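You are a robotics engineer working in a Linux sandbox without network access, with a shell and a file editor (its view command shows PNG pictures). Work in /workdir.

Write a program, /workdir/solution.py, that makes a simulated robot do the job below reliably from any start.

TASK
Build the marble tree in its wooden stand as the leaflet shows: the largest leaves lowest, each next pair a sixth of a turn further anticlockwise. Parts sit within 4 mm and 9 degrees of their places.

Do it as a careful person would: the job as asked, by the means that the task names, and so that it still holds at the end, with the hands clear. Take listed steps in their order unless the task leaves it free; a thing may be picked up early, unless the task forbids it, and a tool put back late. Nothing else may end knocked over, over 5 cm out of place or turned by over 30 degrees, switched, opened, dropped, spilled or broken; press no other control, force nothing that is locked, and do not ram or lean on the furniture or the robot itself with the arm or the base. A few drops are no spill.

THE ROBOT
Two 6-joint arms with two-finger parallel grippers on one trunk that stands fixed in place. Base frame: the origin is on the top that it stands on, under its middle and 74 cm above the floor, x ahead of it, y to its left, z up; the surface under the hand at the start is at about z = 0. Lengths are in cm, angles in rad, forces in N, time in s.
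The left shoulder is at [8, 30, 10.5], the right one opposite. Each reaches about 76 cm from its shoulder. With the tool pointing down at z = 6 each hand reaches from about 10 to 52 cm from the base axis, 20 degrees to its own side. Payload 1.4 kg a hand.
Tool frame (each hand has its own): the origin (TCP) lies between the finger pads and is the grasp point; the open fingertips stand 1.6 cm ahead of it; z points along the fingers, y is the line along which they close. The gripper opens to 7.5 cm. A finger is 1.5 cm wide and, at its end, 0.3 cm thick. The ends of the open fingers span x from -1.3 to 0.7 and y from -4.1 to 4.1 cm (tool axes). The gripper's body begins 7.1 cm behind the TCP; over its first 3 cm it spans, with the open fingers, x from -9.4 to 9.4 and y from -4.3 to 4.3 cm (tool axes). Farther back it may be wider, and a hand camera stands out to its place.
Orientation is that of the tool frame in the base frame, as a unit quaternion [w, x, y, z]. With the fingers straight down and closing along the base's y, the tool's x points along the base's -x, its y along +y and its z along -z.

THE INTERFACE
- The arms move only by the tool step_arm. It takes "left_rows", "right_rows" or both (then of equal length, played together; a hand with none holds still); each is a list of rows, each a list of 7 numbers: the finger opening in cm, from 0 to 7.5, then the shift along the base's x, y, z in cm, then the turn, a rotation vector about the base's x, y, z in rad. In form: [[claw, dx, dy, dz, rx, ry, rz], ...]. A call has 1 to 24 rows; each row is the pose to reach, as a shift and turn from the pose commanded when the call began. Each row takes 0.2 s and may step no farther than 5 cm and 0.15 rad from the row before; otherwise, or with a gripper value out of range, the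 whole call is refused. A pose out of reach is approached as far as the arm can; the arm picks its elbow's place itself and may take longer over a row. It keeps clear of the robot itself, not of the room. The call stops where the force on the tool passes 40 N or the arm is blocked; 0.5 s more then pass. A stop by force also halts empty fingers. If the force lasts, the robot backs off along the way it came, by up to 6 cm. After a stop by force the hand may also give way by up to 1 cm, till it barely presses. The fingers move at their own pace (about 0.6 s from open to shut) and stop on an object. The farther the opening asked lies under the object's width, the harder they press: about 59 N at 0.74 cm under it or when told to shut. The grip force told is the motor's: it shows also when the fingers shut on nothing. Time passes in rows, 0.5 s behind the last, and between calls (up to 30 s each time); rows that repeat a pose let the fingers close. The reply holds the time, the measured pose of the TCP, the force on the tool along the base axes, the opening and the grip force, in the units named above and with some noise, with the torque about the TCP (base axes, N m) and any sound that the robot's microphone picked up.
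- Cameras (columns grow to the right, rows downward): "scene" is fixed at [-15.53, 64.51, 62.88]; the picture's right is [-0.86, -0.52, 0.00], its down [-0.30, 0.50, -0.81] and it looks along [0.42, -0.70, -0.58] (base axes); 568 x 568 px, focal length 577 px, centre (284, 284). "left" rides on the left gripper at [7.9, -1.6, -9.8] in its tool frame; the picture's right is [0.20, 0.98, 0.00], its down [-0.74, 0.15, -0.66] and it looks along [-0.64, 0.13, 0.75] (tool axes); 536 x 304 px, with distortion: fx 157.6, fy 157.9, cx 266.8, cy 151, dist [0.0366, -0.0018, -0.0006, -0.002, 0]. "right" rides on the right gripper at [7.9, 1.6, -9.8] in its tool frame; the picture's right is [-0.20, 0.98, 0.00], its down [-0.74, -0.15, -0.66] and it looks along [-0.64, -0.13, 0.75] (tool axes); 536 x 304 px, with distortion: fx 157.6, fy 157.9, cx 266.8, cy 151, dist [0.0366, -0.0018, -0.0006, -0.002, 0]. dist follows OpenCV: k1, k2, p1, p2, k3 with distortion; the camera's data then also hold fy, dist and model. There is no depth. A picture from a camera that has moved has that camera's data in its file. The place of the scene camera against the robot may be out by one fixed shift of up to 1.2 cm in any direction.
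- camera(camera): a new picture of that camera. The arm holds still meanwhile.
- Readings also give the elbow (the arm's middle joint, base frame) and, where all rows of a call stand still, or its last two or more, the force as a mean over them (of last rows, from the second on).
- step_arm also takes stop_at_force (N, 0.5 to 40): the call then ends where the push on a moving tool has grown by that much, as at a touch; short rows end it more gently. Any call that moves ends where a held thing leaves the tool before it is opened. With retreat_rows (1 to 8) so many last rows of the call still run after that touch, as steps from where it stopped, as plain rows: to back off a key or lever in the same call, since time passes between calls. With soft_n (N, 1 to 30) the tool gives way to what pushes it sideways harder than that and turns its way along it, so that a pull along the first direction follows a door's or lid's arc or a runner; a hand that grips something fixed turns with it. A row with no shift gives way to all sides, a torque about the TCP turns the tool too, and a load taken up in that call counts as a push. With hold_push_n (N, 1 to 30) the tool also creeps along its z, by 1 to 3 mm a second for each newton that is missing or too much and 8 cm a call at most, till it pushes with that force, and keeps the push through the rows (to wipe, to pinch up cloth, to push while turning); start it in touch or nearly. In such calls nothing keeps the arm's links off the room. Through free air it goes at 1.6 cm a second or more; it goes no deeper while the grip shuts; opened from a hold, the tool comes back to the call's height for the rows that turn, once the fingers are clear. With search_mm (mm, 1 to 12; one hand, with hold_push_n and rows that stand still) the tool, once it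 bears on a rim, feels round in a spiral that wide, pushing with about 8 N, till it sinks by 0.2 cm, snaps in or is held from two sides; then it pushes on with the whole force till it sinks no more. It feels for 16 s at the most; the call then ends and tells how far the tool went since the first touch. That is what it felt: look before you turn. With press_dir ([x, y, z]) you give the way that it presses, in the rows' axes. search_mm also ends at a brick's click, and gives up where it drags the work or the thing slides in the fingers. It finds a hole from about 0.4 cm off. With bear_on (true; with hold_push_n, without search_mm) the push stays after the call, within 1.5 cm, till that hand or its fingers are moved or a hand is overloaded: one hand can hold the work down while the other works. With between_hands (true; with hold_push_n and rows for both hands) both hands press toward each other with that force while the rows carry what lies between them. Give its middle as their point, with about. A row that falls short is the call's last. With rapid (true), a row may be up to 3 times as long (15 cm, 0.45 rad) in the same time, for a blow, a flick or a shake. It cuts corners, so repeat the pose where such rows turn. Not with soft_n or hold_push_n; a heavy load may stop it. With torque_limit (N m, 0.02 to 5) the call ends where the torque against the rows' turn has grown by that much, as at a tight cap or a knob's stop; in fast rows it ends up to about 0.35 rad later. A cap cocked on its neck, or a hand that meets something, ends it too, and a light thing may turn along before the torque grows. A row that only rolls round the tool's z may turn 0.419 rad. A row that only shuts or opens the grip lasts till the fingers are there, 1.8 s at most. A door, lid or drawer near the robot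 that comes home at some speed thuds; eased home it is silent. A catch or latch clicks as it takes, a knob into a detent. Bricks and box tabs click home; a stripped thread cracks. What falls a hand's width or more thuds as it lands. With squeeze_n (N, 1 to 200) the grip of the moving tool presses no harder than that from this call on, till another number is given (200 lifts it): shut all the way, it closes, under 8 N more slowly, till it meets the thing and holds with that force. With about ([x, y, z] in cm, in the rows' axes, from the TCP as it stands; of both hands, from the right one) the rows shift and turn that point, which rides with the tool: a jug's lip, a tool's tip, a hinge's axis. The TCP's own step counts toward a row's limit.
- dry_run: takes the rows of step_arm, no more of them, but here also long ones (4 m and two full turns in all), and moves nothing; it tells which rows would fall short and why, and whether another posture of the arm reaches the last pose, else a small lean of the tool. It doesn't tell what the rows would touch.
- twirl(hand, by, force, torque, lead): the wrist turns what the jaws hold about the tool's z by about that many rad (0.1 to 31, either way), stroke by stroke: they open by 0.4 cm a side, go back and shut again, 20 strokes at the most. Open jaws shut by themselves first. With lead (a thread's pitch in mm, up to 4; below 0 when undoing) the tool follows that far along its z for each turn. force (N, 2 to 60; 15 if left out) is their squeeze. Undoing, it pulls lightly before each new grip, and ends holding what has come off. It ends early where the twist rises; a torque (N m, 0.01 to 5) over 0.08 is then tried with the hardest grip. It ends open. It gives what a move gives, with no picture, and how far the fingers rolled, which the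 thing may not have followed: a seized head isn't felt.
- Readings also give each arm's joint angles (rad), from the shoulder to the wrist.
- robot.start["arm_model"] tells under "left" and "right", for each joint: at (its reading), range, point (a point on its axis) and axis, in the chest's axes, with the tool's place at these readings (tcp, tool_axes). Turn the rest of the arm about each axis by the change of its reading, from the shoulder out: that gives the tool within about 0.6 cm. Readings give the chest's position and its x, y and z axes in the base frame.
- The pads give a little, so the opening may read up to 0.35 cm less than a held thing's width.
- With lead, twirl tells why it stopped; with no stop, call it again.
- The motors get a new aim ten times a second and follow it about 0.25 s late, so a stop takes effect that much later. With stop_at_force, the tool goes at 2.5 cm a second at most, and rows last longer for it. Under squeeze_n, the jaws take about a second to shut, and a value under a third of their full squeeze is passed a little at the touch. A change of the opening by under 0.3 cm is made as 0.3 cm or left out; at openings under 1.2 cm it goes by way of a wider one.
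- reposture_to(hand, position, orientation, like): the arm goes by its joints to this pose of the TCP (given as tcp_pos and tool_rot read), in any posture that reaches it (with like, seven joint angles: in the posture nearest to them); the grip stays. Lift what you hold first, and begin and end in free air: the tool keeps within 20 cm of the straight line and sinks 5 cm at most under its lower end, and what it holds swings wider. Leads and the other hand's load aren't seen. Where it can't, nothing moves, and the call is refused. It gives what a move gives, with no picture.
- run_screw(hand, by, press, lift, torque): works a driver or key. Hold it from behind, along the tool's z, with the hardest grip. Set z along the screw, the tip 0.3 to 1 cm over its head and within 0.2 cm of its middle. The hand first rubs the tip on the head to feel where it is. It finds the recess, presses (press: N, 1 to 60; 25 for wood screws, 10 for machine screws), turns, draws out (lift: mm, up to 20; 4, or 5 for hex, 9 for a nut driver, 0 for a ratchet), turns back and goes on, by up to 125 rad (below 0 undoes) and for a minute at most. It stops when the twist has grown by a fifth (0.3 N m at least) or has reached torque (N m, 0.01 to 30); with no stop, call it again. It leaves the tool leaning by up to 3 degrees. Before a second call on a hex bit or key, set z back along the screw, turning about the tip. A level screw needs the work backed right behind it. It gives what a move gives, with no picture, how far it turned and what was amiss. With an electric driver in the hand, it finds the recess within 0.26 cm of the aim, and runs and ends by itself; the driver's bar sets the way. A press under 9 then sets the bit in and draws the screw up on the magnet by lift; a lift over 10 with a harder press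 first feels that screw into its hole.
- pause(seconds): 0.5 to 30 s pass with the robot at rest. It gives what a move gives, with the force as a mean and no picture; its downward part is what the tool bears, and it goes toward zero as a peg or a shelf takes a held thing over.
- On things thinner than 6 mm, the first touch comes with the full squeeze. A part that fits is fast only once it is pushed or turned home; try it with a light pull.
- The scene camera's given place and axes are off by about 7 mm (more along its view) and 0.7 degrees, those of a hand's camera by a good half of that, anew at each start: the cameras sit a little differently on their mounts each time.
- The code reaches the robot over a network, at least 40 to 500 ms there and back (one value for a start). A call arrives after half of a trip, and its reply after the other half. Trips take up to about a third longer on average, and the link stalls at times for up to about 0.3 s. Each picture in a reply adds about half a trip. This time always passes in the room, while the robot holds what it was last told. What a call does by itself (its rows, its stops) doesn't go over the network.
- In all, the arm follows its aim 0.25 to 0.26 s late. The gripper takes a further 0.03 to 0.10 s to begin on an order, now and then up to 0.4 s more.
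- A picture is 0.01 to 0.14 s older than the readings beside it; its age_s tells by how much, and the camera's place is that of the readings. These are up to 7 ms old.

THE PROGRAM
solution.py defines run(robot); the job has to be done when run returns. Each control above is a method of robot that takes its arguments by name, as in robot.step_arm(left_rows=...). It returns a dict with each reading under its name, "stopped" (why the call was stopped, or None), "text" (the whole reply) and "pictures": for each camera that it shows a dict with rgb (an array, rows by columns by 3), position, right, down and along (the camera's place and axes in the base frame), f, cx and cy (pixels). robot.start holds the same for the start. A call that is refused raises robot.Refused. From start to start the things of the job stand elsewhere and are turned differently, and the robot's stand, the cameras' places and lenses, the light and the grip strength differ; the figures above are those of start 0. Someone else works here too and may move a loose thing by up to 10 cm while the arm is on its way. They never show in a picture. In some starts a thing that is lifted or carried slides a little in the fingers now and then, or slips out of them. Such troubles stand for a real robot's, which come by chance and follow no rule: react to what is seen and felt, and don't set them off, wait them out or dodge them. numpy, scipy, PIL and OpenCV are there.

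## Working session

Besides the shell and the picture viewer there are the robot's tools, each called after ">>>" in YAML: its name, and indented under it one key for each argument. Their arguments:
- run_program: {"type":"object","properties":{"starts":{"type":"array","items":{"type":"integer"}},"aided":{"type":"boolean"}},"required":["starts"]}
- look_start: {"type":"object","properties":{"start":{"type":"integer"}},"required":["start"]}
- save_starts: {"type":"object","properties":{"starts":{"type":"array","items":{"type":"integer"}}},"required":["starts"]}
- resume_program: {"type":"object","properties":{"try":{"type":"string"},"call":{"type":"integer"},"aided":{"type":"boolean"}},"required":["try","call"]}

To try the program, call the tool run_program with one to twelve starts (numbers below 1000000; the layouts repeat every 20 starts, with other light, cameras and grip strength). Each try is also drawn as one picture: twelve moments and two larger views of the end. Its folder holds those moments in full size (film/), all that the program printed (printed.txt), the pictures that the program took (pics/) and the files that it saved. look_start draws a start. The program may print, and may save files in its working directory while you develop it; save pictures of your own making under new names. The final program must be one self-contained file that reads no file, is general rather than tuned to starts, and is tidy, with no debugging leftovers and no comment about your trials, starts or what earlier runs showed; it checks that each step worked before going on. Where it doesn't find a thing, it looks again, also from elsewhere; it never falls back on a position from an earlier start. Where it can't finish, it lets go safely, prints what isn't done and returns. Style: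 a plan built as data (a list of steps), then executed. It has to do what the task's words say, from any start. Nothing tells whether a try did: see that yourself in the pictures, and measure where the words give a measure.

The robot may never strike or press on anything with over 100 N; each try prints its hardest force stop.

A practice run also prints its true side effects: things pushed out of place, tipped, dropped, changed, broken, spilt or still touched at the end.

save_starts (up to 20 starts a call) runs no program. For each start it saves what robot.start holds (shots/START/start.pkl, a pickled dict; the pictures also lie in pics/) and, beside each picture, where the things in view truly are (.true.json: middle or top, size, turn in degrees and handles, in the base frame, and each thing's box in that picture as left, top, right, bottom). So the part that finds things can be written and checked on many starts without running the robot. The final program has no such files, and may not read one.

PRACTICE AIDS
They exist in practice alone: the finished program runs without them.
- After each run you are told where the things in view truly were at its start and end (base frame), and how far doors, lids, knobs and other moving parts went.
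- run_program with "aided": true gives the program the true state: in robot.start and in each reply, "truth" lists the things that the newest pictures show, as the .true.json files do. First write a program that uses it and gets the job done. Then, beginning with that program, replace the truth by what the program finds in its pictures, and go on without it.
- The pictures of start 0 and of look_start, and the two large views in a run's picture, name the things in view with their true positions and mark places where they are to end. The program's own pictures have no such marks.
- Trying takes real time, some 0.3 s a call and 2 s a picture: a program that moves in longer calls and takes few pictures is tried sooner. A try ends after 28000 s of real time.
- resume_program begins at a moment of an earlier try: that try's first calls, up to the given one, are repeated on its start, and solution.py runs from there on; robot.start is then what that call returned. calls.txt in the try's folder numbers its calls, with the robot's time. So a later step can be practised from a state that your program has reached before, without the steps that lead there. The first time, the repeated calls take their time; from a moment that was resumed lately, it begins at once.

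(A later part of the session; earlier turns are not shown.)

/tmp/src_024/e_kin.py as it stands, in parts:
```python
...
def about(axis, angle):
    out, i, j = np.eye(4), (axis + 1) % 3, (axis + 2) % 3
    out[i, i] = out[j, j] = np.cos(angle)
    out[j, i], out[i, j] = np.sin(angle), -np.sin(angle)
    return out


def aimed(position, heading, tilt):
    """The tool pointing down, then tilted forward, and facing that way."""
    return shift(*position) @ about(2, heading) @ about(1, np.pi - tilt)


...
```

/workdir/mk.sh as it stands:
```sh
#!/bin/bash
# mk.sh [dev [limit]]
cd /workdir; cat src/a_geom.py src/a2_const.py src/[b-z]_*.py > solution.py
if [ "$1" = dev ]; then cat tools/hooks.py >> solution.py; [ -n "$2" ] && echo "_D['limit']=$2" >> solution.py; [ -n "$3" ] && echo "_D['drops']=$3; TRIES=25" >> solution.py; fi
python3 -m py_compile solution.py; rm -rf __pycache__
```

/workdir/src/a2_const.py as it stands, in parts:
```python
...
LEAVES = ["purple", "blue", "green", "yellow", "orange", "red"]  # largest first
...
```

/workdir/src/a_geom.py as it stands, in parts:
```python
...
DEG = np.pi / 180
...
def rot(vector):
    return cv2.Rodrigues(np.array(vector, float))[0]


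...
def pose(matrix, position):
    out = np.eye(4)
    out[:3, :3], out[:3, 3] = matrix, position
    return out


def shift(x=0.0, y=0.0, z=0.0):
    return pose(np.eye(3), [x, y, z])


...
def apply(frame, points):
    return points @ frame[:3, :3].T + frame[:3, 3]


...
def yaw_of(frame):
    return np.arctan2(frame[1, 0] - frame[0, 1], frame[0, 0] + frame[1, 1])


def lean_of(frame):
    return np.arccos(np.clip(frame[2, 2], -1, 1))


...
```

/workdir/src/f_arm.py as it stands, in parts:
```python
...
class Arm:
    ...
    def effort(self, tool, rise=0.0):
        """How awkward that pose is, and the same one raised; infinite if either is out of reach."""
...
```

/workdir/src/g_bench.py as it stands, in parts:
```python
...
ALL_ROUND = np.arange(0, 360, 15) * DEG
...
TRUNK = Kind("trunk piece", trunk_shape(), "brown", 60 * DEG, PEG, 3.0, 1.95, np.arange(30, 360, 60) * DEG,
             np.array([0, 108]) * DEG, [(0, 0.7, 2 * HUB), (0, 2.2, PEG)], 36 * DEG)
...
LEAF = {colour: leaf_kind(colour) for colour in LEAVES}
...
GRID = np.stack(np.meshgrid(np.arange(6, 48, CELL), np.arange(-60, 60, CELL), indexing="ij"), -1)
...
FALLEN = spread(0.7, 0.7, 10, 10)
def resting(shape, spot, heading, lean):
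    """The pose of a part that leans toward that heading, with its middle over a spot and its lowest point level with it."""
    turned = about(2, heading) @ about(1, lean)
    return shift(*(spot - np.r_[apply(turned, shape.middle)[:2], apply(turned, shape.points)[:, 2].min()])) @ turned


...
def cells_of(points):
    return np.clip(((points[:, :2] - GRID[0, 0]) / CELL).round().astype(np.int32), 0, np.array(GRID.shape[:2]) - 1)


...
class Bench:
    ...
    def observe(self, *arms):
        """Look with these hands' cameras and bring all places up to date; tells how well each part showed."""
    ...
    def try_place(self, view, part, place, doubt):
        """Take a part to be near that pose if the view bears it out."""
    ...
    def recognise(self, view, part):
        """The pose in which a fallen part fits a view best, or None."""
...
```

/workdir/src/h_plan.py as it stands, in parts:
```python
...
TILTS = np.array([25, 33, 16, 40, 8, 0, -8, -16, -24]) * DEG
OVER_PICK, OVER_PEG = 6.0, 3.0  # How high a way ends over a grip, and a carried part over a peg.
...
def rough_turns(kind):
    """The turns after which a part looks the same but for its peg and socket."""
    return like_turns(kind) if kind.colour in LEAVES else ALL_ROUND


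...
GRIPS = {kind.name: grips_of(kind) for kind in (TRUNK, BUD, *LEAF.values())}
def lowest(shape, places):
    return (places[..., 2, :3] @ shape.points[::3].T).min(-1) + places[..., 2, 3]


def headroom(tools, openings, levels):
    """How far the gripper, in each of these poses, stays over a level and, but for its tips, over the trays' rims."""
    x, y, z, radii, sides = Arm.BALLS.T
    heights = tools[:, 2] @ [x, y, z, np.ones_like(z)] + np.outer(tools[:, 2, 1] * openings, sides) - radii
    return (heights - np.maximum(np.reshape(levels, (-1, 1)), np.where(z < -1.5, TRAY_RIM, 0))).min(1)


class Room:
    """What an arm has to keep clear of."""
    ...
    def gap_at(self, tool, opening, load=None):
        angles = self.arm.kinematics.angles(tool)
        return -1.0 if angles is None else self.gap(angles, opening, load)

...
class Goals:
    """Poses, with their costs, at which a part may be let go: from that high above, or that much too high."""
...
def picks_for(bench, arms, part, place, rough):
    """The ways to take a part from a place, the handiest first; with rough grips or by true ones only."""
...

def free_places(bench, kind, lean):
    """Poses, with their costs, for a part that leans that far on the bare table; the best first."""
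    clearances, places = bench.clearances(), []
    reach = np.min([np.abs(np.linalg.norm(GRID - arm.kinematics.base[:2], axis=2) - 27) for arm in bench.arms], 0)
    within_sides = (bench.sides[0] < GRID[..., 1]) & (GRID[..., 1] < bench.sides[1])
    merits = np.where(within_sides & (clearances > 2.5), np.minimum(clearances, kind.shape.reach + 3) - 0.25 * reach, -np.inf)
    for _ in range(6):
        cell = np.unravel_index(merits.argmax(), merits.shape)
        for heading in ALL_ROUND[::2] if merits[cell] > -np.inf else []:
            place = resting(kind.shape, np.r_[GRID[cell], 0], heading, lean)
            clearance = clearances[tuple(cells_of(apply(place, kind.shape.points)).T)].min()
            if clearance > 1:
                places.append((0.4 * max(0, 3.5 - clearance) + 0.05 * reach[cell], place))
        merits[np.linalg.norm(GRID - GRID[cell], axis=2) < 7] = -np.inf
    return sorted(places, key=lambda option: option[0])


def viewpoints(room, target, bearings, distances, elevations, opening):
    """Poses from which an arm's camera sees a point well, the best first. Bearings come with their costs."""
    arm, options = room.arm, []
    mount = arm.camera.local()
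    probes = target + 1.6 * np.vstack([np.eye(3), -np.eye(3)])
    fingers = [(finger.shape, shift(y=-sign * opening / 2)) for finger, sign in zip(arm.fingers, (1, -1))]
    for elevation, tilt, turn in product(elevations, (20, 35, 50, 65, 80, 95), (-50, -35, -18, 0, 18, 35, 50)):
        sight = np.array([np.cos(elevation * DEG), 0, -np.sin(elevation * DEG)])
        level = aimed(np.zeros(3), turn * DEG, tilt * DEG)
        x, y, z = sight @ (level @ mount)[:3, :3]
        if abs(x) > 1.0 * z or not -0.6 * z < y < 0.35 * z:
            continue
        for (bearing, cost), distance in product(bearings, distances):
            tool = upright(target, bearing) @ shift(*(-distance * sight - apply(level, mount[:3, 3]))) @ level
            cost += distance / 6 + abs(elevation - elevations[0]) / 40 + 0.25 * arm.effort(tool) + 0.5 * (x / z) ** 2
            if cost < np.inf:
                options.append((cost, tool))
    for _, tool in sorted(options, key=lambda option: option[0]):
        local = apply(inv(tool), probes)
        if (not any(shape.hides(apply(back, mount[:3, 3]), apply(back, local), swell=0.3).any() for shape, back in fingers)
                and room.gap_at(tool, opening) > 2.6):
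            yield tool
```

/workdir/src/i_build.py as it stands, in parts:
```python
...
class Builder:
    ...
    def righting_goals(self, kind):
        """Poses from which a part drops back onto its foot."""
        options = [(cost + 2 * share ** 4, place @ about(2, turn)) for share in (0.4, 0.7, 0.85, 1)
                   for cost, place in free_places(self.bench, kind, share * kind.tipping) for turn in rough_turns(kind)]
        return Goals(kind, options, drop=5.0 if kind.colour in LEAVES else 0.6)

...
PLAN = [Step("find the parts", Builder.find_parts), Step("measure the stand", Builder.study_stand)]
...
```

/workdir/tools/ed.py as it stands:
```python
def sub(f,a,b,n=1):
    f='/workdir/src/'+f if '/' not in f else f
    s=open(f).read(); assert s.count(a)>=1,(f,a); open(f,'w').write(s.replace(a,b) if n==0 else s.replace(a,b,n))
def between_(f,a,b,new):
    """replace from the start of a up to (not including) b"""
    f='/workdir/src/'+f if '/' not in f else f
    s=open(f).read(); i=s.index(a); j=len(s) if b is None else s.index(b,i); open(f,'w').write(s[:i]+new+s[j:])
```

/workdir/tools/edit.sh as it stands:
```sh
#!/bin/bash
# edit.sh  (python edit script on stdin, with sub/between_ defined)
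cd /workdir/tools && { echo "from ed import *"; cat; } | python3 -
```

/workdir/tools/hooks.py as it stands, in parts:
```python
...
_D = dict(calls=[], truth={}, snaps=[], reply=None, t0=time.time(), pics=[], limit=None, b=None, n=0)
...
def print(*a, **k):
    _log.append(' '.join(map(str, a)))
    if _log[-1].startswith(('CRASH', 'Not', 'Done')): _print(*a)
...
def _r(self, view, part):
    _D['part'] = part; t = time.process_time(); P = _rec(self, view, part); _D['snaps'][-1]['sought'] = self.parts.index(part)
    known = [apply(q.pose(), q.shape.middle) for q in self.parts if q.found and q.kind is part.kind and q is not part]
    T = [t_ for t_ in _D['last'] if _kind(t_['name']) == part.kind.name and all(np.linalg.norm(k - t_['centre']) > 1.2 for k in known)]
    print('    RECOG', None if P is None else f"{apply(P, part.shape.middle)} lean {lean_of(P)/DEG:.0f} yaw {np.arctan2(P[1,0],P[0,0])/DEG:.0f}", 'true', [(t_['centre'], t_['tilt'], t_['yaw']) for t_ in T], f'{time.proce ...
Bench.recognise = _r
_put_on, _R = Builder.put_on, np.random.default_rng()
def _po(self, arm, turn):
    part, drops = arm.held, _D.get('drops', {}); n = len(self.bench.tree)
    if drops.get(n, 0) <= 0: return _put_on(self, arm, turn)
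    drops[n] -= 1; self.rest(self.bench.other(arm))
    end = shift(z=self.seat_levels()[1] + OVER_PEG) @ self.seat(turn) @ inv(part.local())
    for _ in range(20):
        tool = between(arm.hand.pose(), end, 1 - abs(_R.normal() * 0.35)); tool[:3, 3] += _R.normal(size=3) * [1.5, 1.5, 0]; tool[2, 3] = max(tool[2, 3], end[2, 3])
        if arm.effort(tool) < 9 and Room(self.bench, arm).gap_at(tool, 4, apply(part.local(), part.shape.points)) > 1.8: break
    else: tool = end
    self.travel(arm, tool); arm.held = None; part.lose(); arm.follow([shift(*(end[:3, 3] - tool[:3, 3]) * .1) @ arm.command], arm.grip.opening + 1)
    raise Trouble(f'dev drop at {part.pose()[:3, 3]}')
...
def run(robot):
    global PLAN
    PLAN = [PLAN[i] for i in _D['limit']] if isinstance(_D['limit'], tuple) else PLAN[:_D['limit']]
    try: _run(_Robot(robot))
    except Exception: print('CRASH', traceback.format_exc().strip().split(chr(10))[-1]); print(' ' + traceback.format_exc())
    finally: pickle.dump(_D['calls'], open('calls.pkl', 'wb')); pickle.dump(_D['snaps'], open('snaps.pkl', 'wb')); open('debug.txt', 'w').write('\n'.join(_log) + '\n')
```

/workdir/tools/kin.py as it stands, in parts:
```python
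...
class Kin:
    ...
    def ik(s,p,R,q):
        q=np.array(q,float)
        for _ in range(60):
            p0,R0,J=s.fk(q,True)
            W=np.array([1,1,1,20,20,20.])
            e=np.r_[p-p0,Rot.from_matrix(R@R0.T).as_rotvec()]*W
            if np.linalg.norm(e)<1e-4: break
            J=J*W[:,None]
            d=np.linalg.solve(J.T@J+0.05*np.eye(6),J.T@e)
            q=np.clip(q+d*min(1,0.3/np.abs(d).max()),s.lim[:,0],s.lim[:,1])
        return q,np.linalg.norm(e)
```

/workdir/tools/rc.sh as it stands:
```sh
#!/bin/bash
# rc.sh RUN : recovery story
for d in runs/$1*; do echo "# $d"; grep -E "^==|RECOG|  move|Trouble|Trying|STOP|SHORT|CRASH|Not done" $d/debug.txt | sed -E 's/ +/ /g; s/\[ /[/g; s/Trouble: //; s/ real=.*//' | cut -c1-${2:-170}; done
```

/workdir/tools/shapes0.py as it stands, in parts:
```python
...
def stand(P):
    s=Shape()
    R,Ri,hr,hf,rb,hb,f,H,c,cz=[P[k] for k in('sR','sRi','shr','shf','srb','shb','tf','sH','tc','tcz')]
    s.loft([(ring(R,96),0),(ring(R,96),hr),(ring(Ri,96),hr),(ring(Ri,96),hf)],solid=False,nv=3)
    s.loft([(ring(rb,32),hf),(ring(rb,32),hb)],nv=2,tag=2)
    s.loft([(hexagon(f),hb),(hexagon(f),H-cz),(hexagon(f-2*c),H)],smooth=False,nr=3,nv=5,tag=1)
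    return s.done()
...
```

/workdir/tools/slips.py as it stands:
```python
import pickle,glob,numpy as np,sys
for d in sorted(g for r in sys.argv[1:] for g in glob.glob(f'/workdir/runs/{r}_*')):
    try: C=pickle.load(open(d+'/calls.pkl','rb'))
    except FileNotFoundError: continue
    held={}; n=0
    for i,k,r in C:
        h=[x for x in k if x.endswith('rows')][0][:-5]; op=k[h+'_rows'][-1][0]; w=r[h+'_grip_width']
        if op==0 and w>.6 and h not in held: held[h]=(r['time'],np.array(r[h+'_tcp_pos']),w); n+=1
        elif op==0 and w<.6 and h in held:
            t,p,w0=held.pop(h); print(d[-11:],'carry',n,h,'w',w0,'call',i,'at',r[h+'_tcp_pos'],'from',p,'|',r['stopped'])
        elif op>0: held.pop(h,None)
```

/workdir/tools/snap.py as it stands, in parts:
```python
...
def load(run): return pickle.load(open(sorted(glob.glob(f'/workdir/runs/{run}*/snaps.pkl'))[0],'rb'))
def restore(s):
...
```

```bash
cd /workdir; wc -l tools/lab*.py; cat tools/lab6.py tools/lab7.py; head -50 tools/lab.py; ls /tmp/*.pkl /tmp/*.npz view/*.pkl 2>/dev/null
```

```text
   46 tools/lab.py
   22 tools/lab2.py
   17 tools/lab3.py
   22 tools/lab4.py
   16 tools/lab5.py
   47 tools/lab6.py
   19 tools/lab7.py
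  189 total
# learns limits (product of sigmoids) for a colour.  lab6.py colour K sigma
from lab import *
col,K,sig=sys.argv[1],int(sys.argv[2]),float(sys.argv[3]); r=np.random.default_rng(0)
def feats(im):
    L=np.log(im+8); F=np.dstack([L[...,0]-L[...,1],L[...,2]-L[...,1],L.max(2)-4.5]); return np.dstack([F,F-cv2.GaussianBlur(F,(0,0),sig)])
import os
fn=f'view/x_{col}_{sig}.pkl'
if not os.path.exists(fn):
  X=[];Y=[];G=[]
  for d in pickle.load(open('view/brown.pkl','rb')):
    v,P=opened(d); F=feats(v.image); g=int(d['run'].split('start')[1])*2+(d['side']=='right'); F1,F2=np.ascontiguousarray(F[...,:3]),np.ascontiguousarray(F[...,3:])
    def add(px,y): px=np.clip(px,0,[535,303]); X.append(np.c_[sample(F1,px),sample(F2,px)]); Y.append(np.full(len(px),y)); G.append(np.full(len(px),g))
    near=np.zeros((304,536),np.uint8)
    for p in P:
        if col in p.shape.colours and apply(inv(d['cam']),p.P[:3,3])[2]>0:
            cv2.fillConvexPoly(near,cv2.convexHull(v.project(apply(p.P,p.shape.points[p.shape.colours==col])).clip(-999,999).astype(np.int32)),1)
            if v.may_show(p):
                o=Outline(v,p,P); i=o.border&(o.colours==col); s=o.spans[i]
                if s.sum()>10:
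                    j=r.choice(i.sum(),int(s.sum()),p=s/s.sum()); px,n=o.pixels()[i][j],o.normals[i][j]; add(px-1.6*n,1); add(px+1.6*n,0)
                    if s.sum()>60 and p.colour==col: add((px-r.uniform(2.5,4,(len(px),1))*n)[::3],3)
    near=cv2.dilate(near,np.ones((7,7)))
    for p in P:
        if p.colour not in (col,'wood') and v.may_show(p):
            o=Outline(v,p,P); i=o.border; s=o.spans[i]
            if s.sum()>10:
                j=r.choice(i.sum(),int(s.sum()/5),p=s/s.sum()); px=o.pixels()[i][j]+r.uniform(-4,2,(len(j),1))*o.normals[i][j]; px=np.clip(px,0,[535,303]); px=px[near[px[:,1].astype(int),px[:,0].astype(int)]==0]
                if len(px): add(px,4)
    px=r.integers(0,[536,230],(3000,2)); px=px[near[px[:,1],px[:,0]]==0]; f=F[px[:,1],px[:,0]]
    hard=(f[:,0]>-.15)&(f[:,1]<-.05)&(f[:,2]<.7) if col=='brown' else (f[:,0]>-.1)&(f[:,1]>-.15)&(f[:,0]+f[:,1]>.1)
    add(px[r.random(len(px))<np.where(hard,.25 if col=='brown' else .5,.02)].astype(float),2)
  pickle.dump((np.vstack(X),np.concatenate(Y),np.concatenate(G)),open(fn,'wb'))
X,Y,G=pickle.load(open(fn,'rb')); pos=Y%2==1; print(np.bincount(Y))
def model(W,X): return (1/(1+np.exp(-np.clip(np.c_[X,np.ones(len(X))]@W,-30,30))))
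def train(tr,seed,it=5000):
    r=np.random.default_rng(seed); sd=np.array([.15,.15,.4,.15,.1,.15,1]); mu=X[pos].mean(0); W=r.normal(size=(7,K))*.5; W[6]=2; M=V=0*W
    I=[np.flatnonzero(tr&(Y==k)) for k in (1,3,0,2,4)]
    for t in range(1,it):
        i=np.concatenate([r.choice(a,n) for a,n in zip(I,(330,220,250,300,250))]); x=X[i]+r.normal(size=(len(i),6))*[.02,.025,.1,0,0,0]; z=np.c_[x-mu,np.ones(len(i))]/sd
        s=1/(1+np.exp(-np.clip(z@W,-30,30))); o=s.prod(1,keepdims=True); y=pos[i,None]; q=.02+.96*o
        g=z.T@(-(y/q-(1-y)/(1-q))*.96*o*(1-s))/len(i)+1e-4*W
        M=.9*M+.1*g; V=.99*V+.01*g*g; W=W-.05*(1-t/it)*M/np.sqrt(V/(1-.99**t)+1e-12)
    W=W/sd[:,None]; W[6]-=mu@W[:6]; o=.02+.96*model(W,X[tr]).prod(1); return -np.log(o[pos[tr]]).mean()-np.log(1-o[~pos[tr]]).mean(),W
def rep(n,m): print(n,'inner %.2f deep %.2f outer %.2f far %.3f rims %.3f'%tuple(m[Y==k].mean() for k in (1,3,0,2,4)),np.array([m[(Y==1)&(G==k)].mean() for k in np.unique(G[Y==1])]))
m=np.zeros(len(Y))
for f in (0,1): te=(G//2%2)==f; m[te]=model(min((train(~te,s,2000) for s in range(2)),key=lambda x:x[0])[1],X[te]).prod(1)
rep('cv',m>.5); W=min((train(Y>=0,s) for s in range(4)),key=lambda x:x[0])[1]; rep('all',model(W,X).prod(1)>.5); rep('soft',np.clip(np.c_[X,np.ones(len(X))]@W/4+.5,0,1).prod(1)); print(W.T.round(1).tolist())
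# residuals of the shapes' edges by feature, from registered views
from lab import *
import collections
D=pickle.load(open('view/brown.pkl','rb')); R=collections.defaultdict(list)
for d in D[::2]:
    v,P=opened(d)
    for p in P:
        if p.kind and v.may_show(p):
            o=Outline(v,p,P)
            if not len(o): continue
            off,tr=o.match(2); W=apply(p.P,o.local); scale=np.abs(((v.project(W+.01*unit(np.cross(W-d['cam'][:3,3],d['cam'][:3,0])))-v.project(W))**2).sum(1))**.5/.01
            rr=np.hypot(*o.local[:,:2].T)
            for i in np.flatnonzero((tr>.3)&o.border&(scale>9)):
                z=o.local[i,2]; n=p.kind.name[:5] if p.colour not in LEAVES else 'leaf'
                part='hub' if rr[i]<1.45 and n=='leaf' else 'wing' if n=='leaf' else 'peg' if rr[i]<1 and n!='bud' else 'body'
                lv=[x for x in (0,.25,1,1.2,1.4,1.5,1.6,2,2.45,2.5,2.6,2.7,3.2,3.5,3.7,4.1) if abs(z-x)<1e-6]
                R[n,part,str(lv[0]) if lv else 'side' if n!='bud' else 's%d'%z].append((off[i]/scale[i],off[i]))
for k in sorted(R):
    if len(R[k])>60: print(k,len(R[k]),'cm %.3f px %.2f'%tuple(np.median(R[k],0)),'iqr %.2f'%np.subtract(*np.percentile(np.array(R[k])[:,1],[75,25])))
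# lab.py run... : registers the run's pictures against the true poses -> view/lab_RUN.pkl
from snap import *
def K(n):
    kd=kind_of(n); return kd and ({'trunk':TRUNK,'stand':STAND,'bud':BUD}.get(kd) or LEAF[kd])
def make(run):
    S=load(run); out=[]; est=None; known={}; prev={}
    for li,s in enumerate(S):
        b,arms,T=restore(s); guess={p:p.pose() for p in b.parts if p.found}; held=[a.held for a in b.arms if a.held]
        if est is not None: b.estimate.restore(est)
        for a in b.arms:
            if a.side in prev:
                keep=a.kept(prev[a.side]); b.estimate.fade(a.hand.index[-6:],keep,POSTURE_DOUBT*np.sqrt(1-keep**2))
            prev[a.side]=a.angles
        now={}
        for t in T:
            k=K(t['name'])
            if k and t['tilt']<6: now[(k.name,tuple(t['centre']))]=(k,t)
        L=[(k,upright(np.array(t['centre'])-UP*k.shape.points[:,2].max()/2,t['yaw']*DEG),t['tilt']) for k,t in now.values()]
        for p in b.tree[1:]:
            if p.kind is TRUNK and not any(k is TRUNK and abs(P[2,3]-guess[p][2,3])<.8 and np.hypot(*(P-guess[p])[:2,3])<2 for k,P,_ in L) and 'stand' in known:
                L.append((TRUNK,upright([*known['stand'][:2,3],1.58+2.59*(b.tree.index(p)//2)],yaw_of(known['stand'])),0))
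        if not any(k is STAND for k,_,_ in L) and 'stand' in known: L.append((STAND,known['stand'],0))
        for p in b.parts: p.found=False
        for k,P,tilt in L:
            c=[p for p in b.parts if p.kind is k and not p.found]
            if not c: continue
            if k is STAND: P[2,3]=0; known['stand']=P
            c[0].put(P,spread(.035,.035,max(tilt,.1),.4)); c[0].found=True
        views=[a.look() for a in arms]; sg=b.estimate.fit(views,b.scenery()); est=b.estimate.save()
        for v,a in zip(views,arms):
            out.append(dict(run=run,look=li,side=a.side,pic=_B['r'].pics[a.side],gains=a.gains,cam=v.camera.pose(),pair=len(arms)==2,holds=bool(a.held),
                            parts=[(p.kind.name if p.kind else ('f+' if p.shape.points[:,1].mean()>0 else 'f-'),p.pose()) for p in b.scenery()]))
    pickle.dump(out,open(f'/workdir/view/lab_{run}.pkl','wb')); print(run,len(out))
from snap import _B
class Fix:
    def __init__(s,P,name=None):
        s.P=P
        if name:
            s.kind={k.name:k for k in KIT}.get(name); s.shape=s.kind.shape if s.kind else FS[name]; s.colour=s.kind.colour if s.kind else 'dark'
    def pose(s): return s.P
    may_hide=Part.may_hide
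FS={'f+':finger_shape(1),'f-':finger_shape(-1)}
def opened(d): return View(d['pic'],Fix(d['cam']),d['gains']),[Fix(P,n) for n,P in d['parts']]
def labs(pat='*'): return [d for f in sorted(glob.glob(f'/workdir/view/lab_{pat}.pkl')) for d in pickle.load(open(f,'rb'))]
if __name__=='__main__':
    for r in sys.argv[1:]: make(r)
view/brown.pkl
view/bx.pkl
view/cams.pkl
view/colours.pkl
view/lab_020_start0.pkl
view/lab_020_start1.pkl
view/lab_020_start12.pkl
view/lab_020_start2.pkl
view/lab_020_start3.pkl
view/lab_020_start4.pkl
view/rel.pkl
view/relres.pkl
view/x_brown_2.5.pkl
view/x_pink_2.5.pkl
```

```bash
cd /workdir; export OMP_NUM_THREADS=1 OPENBLAS_NUM_THREADS=1; cat > tools/q1.py <<'E'
from snap import *
S=load('026'); i=max(k for k,s in enumerate(S) if 'sought' in s); b,arms,T=restore(S[i]); b.observe(*arms); p=b.parts[S[i]['sought']]
b.try_place(b.views[0],p,b.recognise(b.views[0],p),FALLEN); print(p.pose()[:3,3],yaw_of(p.pose())/DEG, b.stand.pose()[:3,3])
P=picks_for(b,b.arms,p,p.pose(),False); print(len(P),[(k.room.arm.side,round(k.cost,1)) for k in P[:8]])
for arm in b.arms:
    room=Room(b,arm,alone=True,target=p); out=[]
    for g in GRIPS[p.kind.name]:
        if g.true:
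            t=p.pose()@g.tool; e=arm.effort(t,OVER_PICK)
            if e<np.inf: out.append((round(e,1),round(np.arcsin(t[2,0])/-DEG),round(np.arctan2(-t[0,1],t[1,1])/DEG),round(float(headroom(t[None],np.array([g.opening]),lowest(p.shape,p.pose()))[0]),2),[round(room.gap_at(shift(z=z)@t,g.opening),1) for z in (0,2.5,6)]))
    print(arm.side,len(out)); [print('  ',str(o).replace('np.float64','')) for o in sorted(out,key=lambda o:-min(o[4]))[:6]]
E
python3 tools/q1.py; cat tools/t15.py
```

```text
[13.52 -4.78 -0.53] -49.06430993060859 [28.76 -8.74  0.02]
0 []
left 116
   ((3.3), 40, -169, -0.09, [(-0.7), (0.3), (-0.1)])
   ((2.4), 39, -154, -0.08, [(-0.7), (-0.3), (-0.7)])
   ((2.2), -23, 41, -0.12, [(-0.5), (-0.7), (-0.5)])
   ((1.6), -24, -4, -0.14, [(-0.9), (-0.7), (-0.6)])
   ((1.4), -24, 11, -0.13, [(-0.9), (-0.9), (-0.8)])
   ((1.7), -23, 26, -0.13, [(-0.8), (-0.9), (-0.8)])
right 131
   ((0.7), -15, 56, -0.11, [(-0.2), (0.1), (-0.2)])
   ((0.4), -7, 56, -0.1, [(-0.3), (-0.2), (-0.3)])
   ((1.3), 41, 116, -0.09, [(-0.4), (0.2), (-0.2)])
   ((1.8), 40, 131, -0.09, [(-0.4), (0.8), (0.5)])
   ((0.3), 1, 56, -0.11, [(-0.3), (-0.7), (-0.3)])
   ((0.8), 41, 101, -0.08, [(-0.8), (-0.4), (-0.8)])
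# t15.py kind where seeds : planner-only recovery from random falls
from sim import *
import sim,multiprocessing as mp
def setup(seed,what,where):
    R=np.random.default_rng(seed); k=R.integers(20); S=Sim(k); Bd=Builder(S); B=Bd.bench; B.bare=S.bare
    T=sorted(S.things,key=lambda q:[x.name for x in KIT].index(q['kind'].name))
    if len(T)<14: return setup(seed+1000,what,where)
    for q,p in zip(T,B.parts): p.put(q['pose'],spread(.1,.1,1,1)); p.found=p.in_the_way=True
    Y=np.concatenate([apply(q.pose(),q.shape.points)[:,1] for q in B.parts]+[B.sides]); B.sides=np.array([Y.min(),Y.max()])
    st=B.stand; yaw=yaw_of(st.pose()); w=90*DEG if abs(wrap(yaw-90*DEG,60*DEG))<18*DEG else 0; st.turn(w-yaw+wrap(yaw-w,60*DEG))
    storey=int(os.environ.get('STOREY',R.choice(6,p=[.35,.2,.15,.1,.1,.1]))); n={'trunk':2+2*storey,'leaf':3+2*storey,'bud':14}[what]
    for step in PLAN[2:n]:
        p=[p for p in B.loose() if p.kind is step.kind][0]; Bd.homes.append((p.pose(),p.kind)); p.put(Bd.seat(step.turn),SEATED); Bd.join(p,step.turn)
    step=PLAN[n]; p=[p for p in B.loose() if p.kind is step.kind][0]; Bd.homes.append((p.pose(),p.kind)); home=p.pose()[:3,3]; c=st.pose()[:3,3]
    others=cKDTree(np.vstack([apply(o.pose(),o.shape.points) for o in B.parts if o is not p]))
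    lean=R.choice(p.kind.leans[:2],p=[.3,.7] if what!='leaf' else [.6,.4])
    for _ in range(3000):
        if where=='dish': r=np.sqrt(R.uniform())*8; a=R.uniform(0,7); spot=c+[r*np.cos(a),r*np.sin(a),1.2]
        else:
            spot=c+R.uniform()*(home-c)+R.normal(size=3)*5; spot[2]=0 if S.bare[tuple(cells_of(spot[None])[0])]>0 else .4
            if not 14<spot[0]<40 or abs(spot[1])>44: continue
        P=resting(p.shape,spot,R.uniform(0,7),lean); Q=apply(P,p.shape.points); d=B.from_stand(Q)
        if others.query(Q)[0].min()>.25 and (d.max()<9.1 and d.min()>1.5 if where=='dish' else d.min()>9.6): break
    else: return setup(seed+1000,what,where)
    p.put(P,SEATED); p.strayed=True
    for q,o in zip(T,B.parts): q['pose']=o.pose()
    return S,Bd,step,p,f'{seed} L{k} s{storey} r{B.from_stand(spot):.1f} lean{lean/DEG:.0f} at{spot[:2].round()}'
def one(a):
    S,Bd,step,p,tag=setup(*a); t=time.time(); out=[]
    try:
        for _ in range(4):
            m=Bd.next_move(step,p); out.append(f"{m.arm.side[0]}{'T' if m.grip.true else 'R'}{m.cost:.1f}>{lean_of(m.goal)/DEG:.0f}")
            if m.goals.on_tree: break
            P=m.goal
            if lean_of(P)<p.kind.tipping+.01: P=upright([*apply(P,p.shape.middle)[:2],0 if lean_of(P)>.01 else P[2,3]],yaw_of(P))
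            p.put(P,SEATED)
    except Trouble as e: out.append('FAIL')
    return tag+' '+' '.join(out)+f' {time.time()-t:.0f}s'
if __name__=='__main__':
    with mp.Pool(2) as P:
        R=P.map(one,[(s,sys.argv[1],sys.argv[2]) for s in range(int(sys.argv[3]))],1)
    print('\n'.join(r for r in R if 'FAIL' in r or os.environ.get('ALL'))); print(sum('FAIL' in r for r in R),'of',len(R),'fail; moves',np.mean([r.count('>') for r in R]))
```

```bash
cd /workdir; export OMP_NUM_THREADS=1 OPENBLAS_NUM_THREADS=1; python3 tools/slips.py 018 019 020 021 022 024 2>&1 | tail -20 | cut -c1-220; cat src/e_kin.py | sed -n 1,88p
```

```text
/019_start0 carry 3 right w 1.08 call 91 at [22.95, -40.87, 8.83] from [ 22.99 -41.03   4.34] | stopped in row 5 (right hand): the held thing left the tool; the commanded pose is now the measured one
/022_start0 carry 1 right w 1.11 call 29 at [28.41, -7.73, 9.1] from [ 23.79 -27.58   4.56] | stopped in row 4 (right hand): the held thing left the tool; the commanded pose is now the measured one
/022_start1 carry 1 right w 1.12 call 22 at [27.39, -10.38, 8.83] from [ 26.16 -33.42   3.48] | stopped in row 14 (right hand): the held thing left the tool; the commanded pose is now the measured one
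/022_start6 carry 12 left w 2.68 call 354 at [38.4, 19.62, 21.6] from [30.2  28.51  2.56] | stopped in row 6 (left hand): the held thing left the tool; the commanded pose is now the measured one


# ---------------------------------------------------------------- the arms' kinematics

def about(axis, angle):
    out, i, j = np.eye(4), (axis + 1) % 3, (axis + 2) % 3
    out[i, i] = out[j, j] = np.cos(angle)
    out[j, i], out[i, j] = np.sin(angle), -np.sin(angle)
    return out


def aimed(position, heading, tilt):
    """The tool pointing down, then tilted forward, and facing that way."""
    return shift(*position) @ about(2, heading) @ about(1, np.pi - tilt)


class Kinematics:
    """A turning base, three pitch joints, a sideways wrist joint and a roll joint."""
    AXES, JOINTS, MIDDLES = (2, 1, 1, 1, 0, 2), [0, 1, 3, 4, 5, 6], np.array([0, 0, 0, 0, np.pi / 2, 0])
    WRIST_AMENDS = np.array([24, 0, -6.5])  # The readings make up for what the wrist's offset does to the fingertips.

    def __init__(self, model, chest):
        points, mirror = np.array(model["point"])[self.JOINTS] + chest, np.sign(model["axis"][0][2])
        self.signs = np.array([mirror, 1, 1, 1, mirror, mirror])
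        readings = self.read(model["at"])
        self.low, self.high = np.sort([self.read(ends) for ends in np.transpose(model["range"])], axis=0)
        self.base = points[0] * [1, 1, 0]
        shoulder, elbow, wrist = apply(about(2, -readings[0]), points[1:4] - self.base)
        upper, fore, axes = elbow - shoulder, wrist - elbow, np.array(model["tool_axes"]).T
        bend = np.arctan2(fore[0], fore[2]) - readings[1:3].sum()
        drop = mirror * (points[4] - points[3]) @ np.cross(model["axis"][5], model["axis"][4])
        self.zeros = np.array([0, 0, bend, -bend, 0, 0])
        self.links = [self.base, shoulder * [1, 0, 1], np.linalg.norm(upper) * UP, np.linalg.norm(fore) * UP,
                      drop * UP, np.zeros(3)]
        self.tool = np.zeros(3)
        self.tool = (model["tcp"] + chest - self.chain(readings)[-1][:3, 3]) @ axes

    def read(self, readings):
        return self.signs * (np.array(readings)[self.JOINTS] - self.MIDDLES)

    def chain(self, angles):
        """The frames of the six joints and of the tool."""
        frames = [np.eye(4)]
        for link, axis, angle in zip(self.links, self.AXES, angles + self.zeros):
            frames.append(frames[-1] @ shift(*link) @ about(axis, angle))
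        return frames[1:] + [frames[-1] @ shift(*self.tool)]

    def angles(self, tool):
        """The joint angles for a pose of the tool, elbow up; None if it is too far."""
        wrist = apply(tool, -self.tool) - self.base
        turn = np.arctan2(wrist[1], wrist[0])
        m = about(2, -turn) @ tool
        pitch = np.arctan2(m[0, 2], m[2, 2]) % (2 * np.pi)
        upper, fore, drop = (link[2] for link in self.links[2:5])
        out = np.hypot(*wrist[:2]) - self.links[1][0] - drop * np.sin(pitch)
        height = wrist[2] - self.links[1][2] - drop * np.cos(pitch)
        cosine = (out ** 2 + height ** 2 - upper ** 2 - fore ** 2) / (2 * upper * fore)
        if abs(cosine) >= 1:
            return None
        elbow = np.arccos(cosine)
        shoulder = np.arctan2(out, height) - np.arctan2(fore * np.sin(elbow), upper + fore * cosine)
        return np.array([turn, shoulder, elbow, pitch - shoulder - elbow,
                         -np.arcsin(np.clip(m[1, 2], -1, 1)), np.arctan2(m[1, 0], m[1, 1])]) - self.zeros

    def margin(self, angles):
        """How far the joints stay from their limits, the elbow from being straight, and the wrist from the foot's axis."""
        if angles is None:
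            return -1.0
        out = self.links[1][0] + np.sin(np.cumsum((angles + self.zeros)[1:4])) @ [link[2] for link in self.links[2:5]]
        return min((angles - self.low).min(), (self.high - angles).min(), angles[2] + self.zeros[2] - 0.35, out / 20 - 0.15)

    def steps(self, a, b, length, turn):
        """Joint angles from a (left out) to b, so close that the tool moves about that far from each to the next."""
        tools = [self.chain(angles)[-1] for angles in np.linspace(a, b, 4)]
        count = 3 * max(np.max(np.divide(apart(*pair), (length, turn))) for pair in zip(tools, tools[1:]))
        return np.linspace(a, b, int(count) + 2)[1:]

    def errors(self, angles):
        """How the tool (in its axes) moves with each of the arm's faults; see ARM_DOUBT."""
        *joints, tool = self.chain(angles)
        axes = np.array([frame[:3, axis] for frame, axis in zip(joints, self.AXES)] + list(np.eye(3)[:2]))
        levers = tool[:3, 3] - np.array([frame[:3, 3] for frame in joints] + [self.base] * 2)
        twists = np.c_[np.cross(axes, levers) @ tool[:3, :3], axes @ tool[:3, :3]].T
        loads = np.cross(axes, levers - 12 * tool[:3, 2])[1:5, 2] / [25, 25, 10, 5]
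        sags, shifts = twists[:, 1:5] * loads, np.r_[tool[:3, :3].T, np.zeros((3, 3))]
        twists[:, 3] += shifts @ self.WRIST_AMENDS
        return np.c_[twists, sags, shifts, np.eye(6)]
```

```bash
cd /workdir; export OMP_NUM_THREADS=1 OPENBLAS_NUM_THREADS=1; tools/edit.sh <<'E'
between_('h_plan.py','def free_places(','def viewpoints(','''def free_spots(bench, kind, clearances):
    """Points of the bare table, with their costs, at which a hand has room from several sides."""
    rooms, spots = [Room(bench, arm, alone=True) for arm in bench.arms], []
    reach = np.min([np.abs(np.linalg.norm(GRID - arm.kinematics.base[:2], axis=2) - 27) for arm in bench.arms], 0)
    within_sides = (bench.sides[0] < GRID[..., 1]) & (GRID[..., 1] < bench.sides[1])
    merits = np.where(within_sides & (clearances > 2.5), np.minimum(clearances, kind.shape.reach + 3) - 0.25 * reach, -np.inf)
    while len(spots) < 6 and merits.max() > -np.inf:
        cell = np.unravel_index(merits.argmax(), merits.shape)
        tools = [aimed([*GRID[cell], 4], heading, TILTS[0]) for heading in ALL_ROUND]
        sides = sum(room.arm.effort(tool, 4) < 5 and room.gap_at(tool, 4) > 1.5 for room, tool in product(rooms, tools))
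        if sides > 3:
            spots.append((0.05 * reach[cell] + 6 / sides, np.r_[GRID[cell], 0]))
        merits[np.linalg.norm(GRID - GRID[cell], axis=2) < (7 if sides > 3 else 3)] = -np.inf
    return spots


def free_places(bench, kind, *leans):
    """Poses, with their costs, for a part that leans that far on the bare table; the best first."""
    clearances, places = bench.clearances(), []
    for (cost, spot), lean in product(free_spots(bench, kind, clearances), leans):
        for heading in ALL_ROUND[::2] if lean or kind.colour in LEAVES else [0.0]:
            place = resting(kind.shape, spot, heading, lean)
            clearance = clearances[tuple(cells_of(apply(place, kind.shape.points)).T)].min()
            if clearance > 1:
                places.append((cost + 0.4 * max(0, 3.5 - clearance), place))
    return sorted(places, key=lambda option: option[0])


''')
between_('i_build.py','        options = [(cost + 2 * share ** 4','        return Goals(kind, options, drop=5.0','''        options = [(cost + 2 * (lean_of(place) / kind.tipping) ** 4, place @ about(2, turn)) for turn in rough_turns(kind)
                   for cost, place in places]
''')
sub('i_build.py','''drops back onto its foot."""
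''','''drops back onto its foot."""
        places = free_places(self.bench, kind, *kind.tipping * np.array([0.4, 0.7, 0.85, 1]))
''')
E
sed -n '/def righting_goals/,/def stops/p' src/i_build.py; cat tools/ed.py
cat > tools/q2.py <<'E'
# bare map of a run, rebuilt from its single-camera looks
from snap import *
S=load(sys.argv[1]); bare=0
for s in S[:int(sys.argv[2])]:
    if len(s['pics'])==1:
        b,arms,T=restore(s); b.bare=b.bare*0; b.observe(*arms); bare=bare+b.bare
b.bare=bare; Y=np.concatenate([apply(q.pose(),q.shape.points)[:,1] for q in b.parts if q.found]+[b.sides]); b.sides=np.array([Y.min(),Y.max()])
C=b.clearances(); im=np.dstack([np.clip(C*25,0,255),(bare>0)*90,(bare<0)*90]).astype(np.uint8); t=time.time()
for c,p in free_spots(b,LEAF['blue'],C): print(round(c,1),p); cv2.circle(im,tuple(cells_of(p[None])[0][::-1].tolist()),4,(255,255,255),1)
print(time.time()-t); cv2.imwrite('view/a.png',cv2.resize(im[::-1,::-1],None,fx=2,fy=2))
E
python3 tools/q2.py 026 60
```

```text
    def righting_goals(self, kind):
        """Poses from which a part drops back onto its foot."""
        places = free_places(self.bench, kind, *kind.tipping * np.array([0.4, 0.7, 0.85, 1]))
        options = [(cost + 2 * (lean_of(place) / kind.tipping) ** 4, place @ about(2, turn)) for turn in rough_turns(kind)
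                   for cost, place in places]
        return Goals(kind, options, drop=5.0 if kind.colour in LEAVES else 0.6)

    def stops(self, part, lean):
def sub(f,a,b,n=1):
    f='/workdir/src/'+f if '/' not in f else f
    s=open(f).read(); assert s.count(a)>=1,(f,a); open(f,'w').write(s.replace(a,b) if n==0 else s.replace(a,b,n))
def between_(f,a,b,new):
    """replace from the start of a up to (not including) b"""
    f='/workdir/src/'+f if '/' not in f else f
    s=open(f).read(); i=s.index(a); j=len(s) if b is None else s.index(b,i); open(f,'w').write(s[:i]+new+s[j:])
1.5 [ 16.25 -21.     0.  ]
1.9 [12.5  12.25  0.  ]
1.1 [ 39.75 -20.25   0.  ]
0.5 [ 31.75 -22.     0.  ]
1.5 [ 12.25 -15.25   0.  ]
1.0 [ 23.25 -22.25   0.  ]
0.33652353286743164
```

View /workdir/view/a.png

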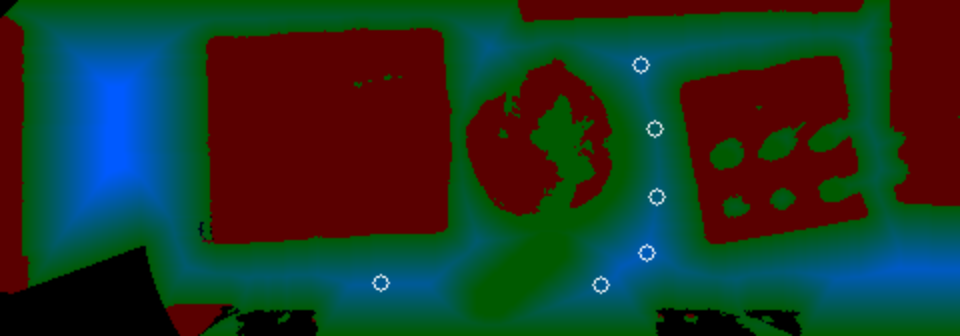

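```bash
cd /workdir; tools/edit.sh <<'E'
sub('/workdir/tools/hooks.py',"tool[2, 3] = max(tool[2, 3], end[2, 3])\n","tool[2, 3] = max(tool[2, 3], end[2, 3] + 1); tool[:3, :3] = rot(_R.normal(size=3) * [.45, .45, 0]) @ tool[:3, :3]\n")
sub('/workdir/tools/hooks.py',"range(20):","range(60):")
sub('/workdir/tools/hooks.py',"PLAN = [PLAN[i] for i in _D['limit']] if isinstance(_D['limit'], tuple) else PLAN[:_D['limit']]","PLAN = ([PLAN[i] for i in _D['limit']] if isinstance(_D['limit'], tuple) else PLAN[:-1][:_D['limit']]) + PLAN[-1:]")
sub('/workdir/tools/hooks.py',"[(t_['centre'], t_['tilt'], t_['yaw']) for t_ in T]","[(t_['centre'], t_['tilt'], t_['yaw']) for t_ in T if t_['tilt'] or part.kind is not TRUNK or P is None or np.linalg.norm(P[:3, 3] - t_['centre']) < 4][:2]")
E
./mk.sh dev 7 '{1:2,3:2,5:2}'
```

```text
(no output)
```

>>> run_program:
  starts: [13]
  aided: true

```text
start 13: the program ran to its end; ended at 336 s after 201 calls; force stops 0; side effects: none; picture: runs/027_start13/film.png
truly, at the start (base frame, cm): tree stand middle [28.6, -8.6, 1.4], turned -173.0 degrees; trunk piece middle [24.6, -28.2, 2.3], turned -90.0 degrees; purple leaf pair middle [30.2, 13.4, 1.0], turned -96.0 degrees; trunk piece middle [24.1, -34.4, 2.3], turned -109.0 degrees; blue leaf pair middle [23.1, 26.5, 1.0], turned -89.0 degrees; trunk piece middle [23.6, -40.6, 2.3], turned -73.0 degrees; green leaf pair middle [38.5, 26.4, 1.0], turned -98.0 degrees; trunk piece middle [30.8, -28.8, 2.3], turned -86.0 degrees; yellow leaf pair middle [37.9, 11.2, 1.0], turned -87.0 degrees; trunk piece middle [30.3, -34.9, 2.3], turned -101.0 degrees; orange leaf pair middle [22.4, 11.3, 1.0], turned -100.0 degrees; trunk piece middle [29.8, -41.1, 2.3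], turned -78.0 degrees; red leaf pair middle [30.9, 28.6, 1.0], turned -85.0 degrees; pink bud middle [36.5, -35.5, 2.5], turned -85.0 degrees; trunk tray middle [30.3, -34.9, 0.5], turned -95.0 degrees; leaf tray middle [30.5, 19.5, 0.5], turned -93.0 degrees
truly, at the end (base frame, cm): tree stand middle [28.6, -8.6, 1.4], turned -173.0 degrees; trunk piece middle [24.6, -28.2, 2.3], turned -90.0 degrees; purple leaf pair middle [30.2, 13.4, 1.0], turned -96.0 degrees; trunk piece middle [24.1, -34.4, 2.3], turned -109.0 degrees; blue leaf pair middle [23.1, 26.5, 1.0], turned -89.0 degrees; trunk piece middle [23.6, -40.6, 2.3], turned -73.0 degrees; green leaf pair middle [38.5, 26.4, 1.0], turned -98.0 degrees; trunk piece middle [30.8, -28.8, 2.3], turned -86.0 degrees; yellow leaf pair middle [37.9, 11.2, 1.0], turned -87.0 degrees; trunk piece middle [30.3, -34.9, 2.3], turned -101.0 degrees; orange leaf pair middle [22.4, 11.3, 1.0], turned -100.0 degrees; trunk piece middle [29.8, -41.1, 2.3], turned -78.0 degrees; red leaf pair middle [30.9, 28.6, 1.0], turned -85.0 degrees; pink bud middle [36.5, -35.5, 2.5], turned -85.0 degrees; trunk tray middle [30.3, -34.9, 0.5], turned -95.0 degrees; leaf tray middle [30.5, 19.5, 0.5], turned -93.0 degrees
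Not done: measure the stand, put on trunk piece 1, put on the purple leaves, put on trunk piece 2, put on the blue leaves, put on trunk piece 3, clear the hands
```

```bash
cd /workdir; tools/rc.sh 027 150 | uniq -c | cut -c6- | head -70
```

```text
 1 # runs/027_start13
 1 == find the parts call0 t=None
 1 == measure the stand call6 t=10.0
25 the stand is not where it was seen.
 1 == clear the hands call200 t=332.0
 1 Not done: measure the stand, put on trunk piece 1, put on the purple leaves, put on trunk piece 2, put on the blue leaves, put on trunk piece 3, clear
```

```bash
cd /workdir; export OMP_NUM_THREADS=1 OPENBLAS_NUM_THREADS=1; grep -A1 "look#" runs/027_start13/debug.txt | grep -v "^--" | head -16 | cut -c1-130; python3 tools/snap.py 027 0 0 2 3 4 >/dev/null
```

```text
  look#0 call3 l sta?0.41 pur0.97 blu0.99 gre0.97 yel0.99 ora0.96 red0.95 tru?0.08
      pur[ 0.12  0.18  0.   -0.98] blu[ 0.41  0.33  0.   -0.77] gre[ 0.47  0.03  0.   -1.22] yel[-0.07  0.1   0.   -1.41] ora[ 0.1
  look#1 call6 r sta0.59 bud0.99 tru0.93 tru0.94 tru0.88 tru0.83 tru0.97 tru0.87
      sta[ 2.21  4.48 -0.05 -6.96] pur[ 0.12  0.18  0.   -0.98] blu[ 0.41  0.33  0.   -0.77] gre[ 0.47  0.03  0.   -1.22] yel[-0.0
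  look#2 call8 r sta0.08 pur1.00 blu1.00 yel0.89 ora0.82
      sta[ 1.07  3.44 -0.06 -6.91] pur[ 0.09  0.61 -0.01  1.22] blu[-0.11  0.48  0.08  1.21] gre[-0.07  0.73 -0.    0.77] yel[-0.1
  look#3 call11 l pur0.99 blu0.98 gre0.97 yel0.99 ora0.94 red0.95 sta?0.19
      pur[ 0.09  0.62 -0.01  1.28] blu[-0.12  0.49  0.08  1.27] gre[-0.1   0.75 -0.    0.97] yel[-0.08  0.76 -0.05  0.63] ora[0.14
  look#4 call14 r bud0.99 tru1.00 tru0.99 tru0.98 tru0.98 tru0.99 tru0.91 sta0.57
      sta[ 0.9   3.3  -0.05 -6.89] pur[ 0.15  0.66 -0.02  1.35] blu[-0.08  0.51  0.07  1.35] gre[-0.07  0.79 -0.    1.05] yel[-0.0
  look#5 call16 r sta0.10 pur0.99 blu0.99 yel0.93 ora0.81
      sta[ 0.83  3.23 -0.05 -6.89] pur[ 0.16  0.7  -0.02  1.7 ] blu[-0.16  0.52  0.08  1.72] gre[-0.13  0.9  -0.    1.42] yel[ 0. 
  look#6 call19 l pur0.99 blu0.98 gre0.97 yel0.97 ora0.94 red0.95 sta?0.18
      pur[ 0.17  0.7  -0.02  1.78] blu[-0.16  0.52  0.08  1.75] gre[-0.13  0.92 -0.    1.5 ] yel[ 0.04  0.92 -0.06  1.15] ora[0.22
  look#7 call22 r bud1.00 tru1.00 tru0.96 tru1.00 tru0.96 tru0.99 tru0.97 sta0.62
      sta[ 0.85  3.11 -0.05 -6.86] pur[ 0.22  0.72 -0.02  1.82] blu[-0.12  0.54  0.08  1.79] gre[-0.1   0.94 -0.    1.55] yel[ 0.0
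```

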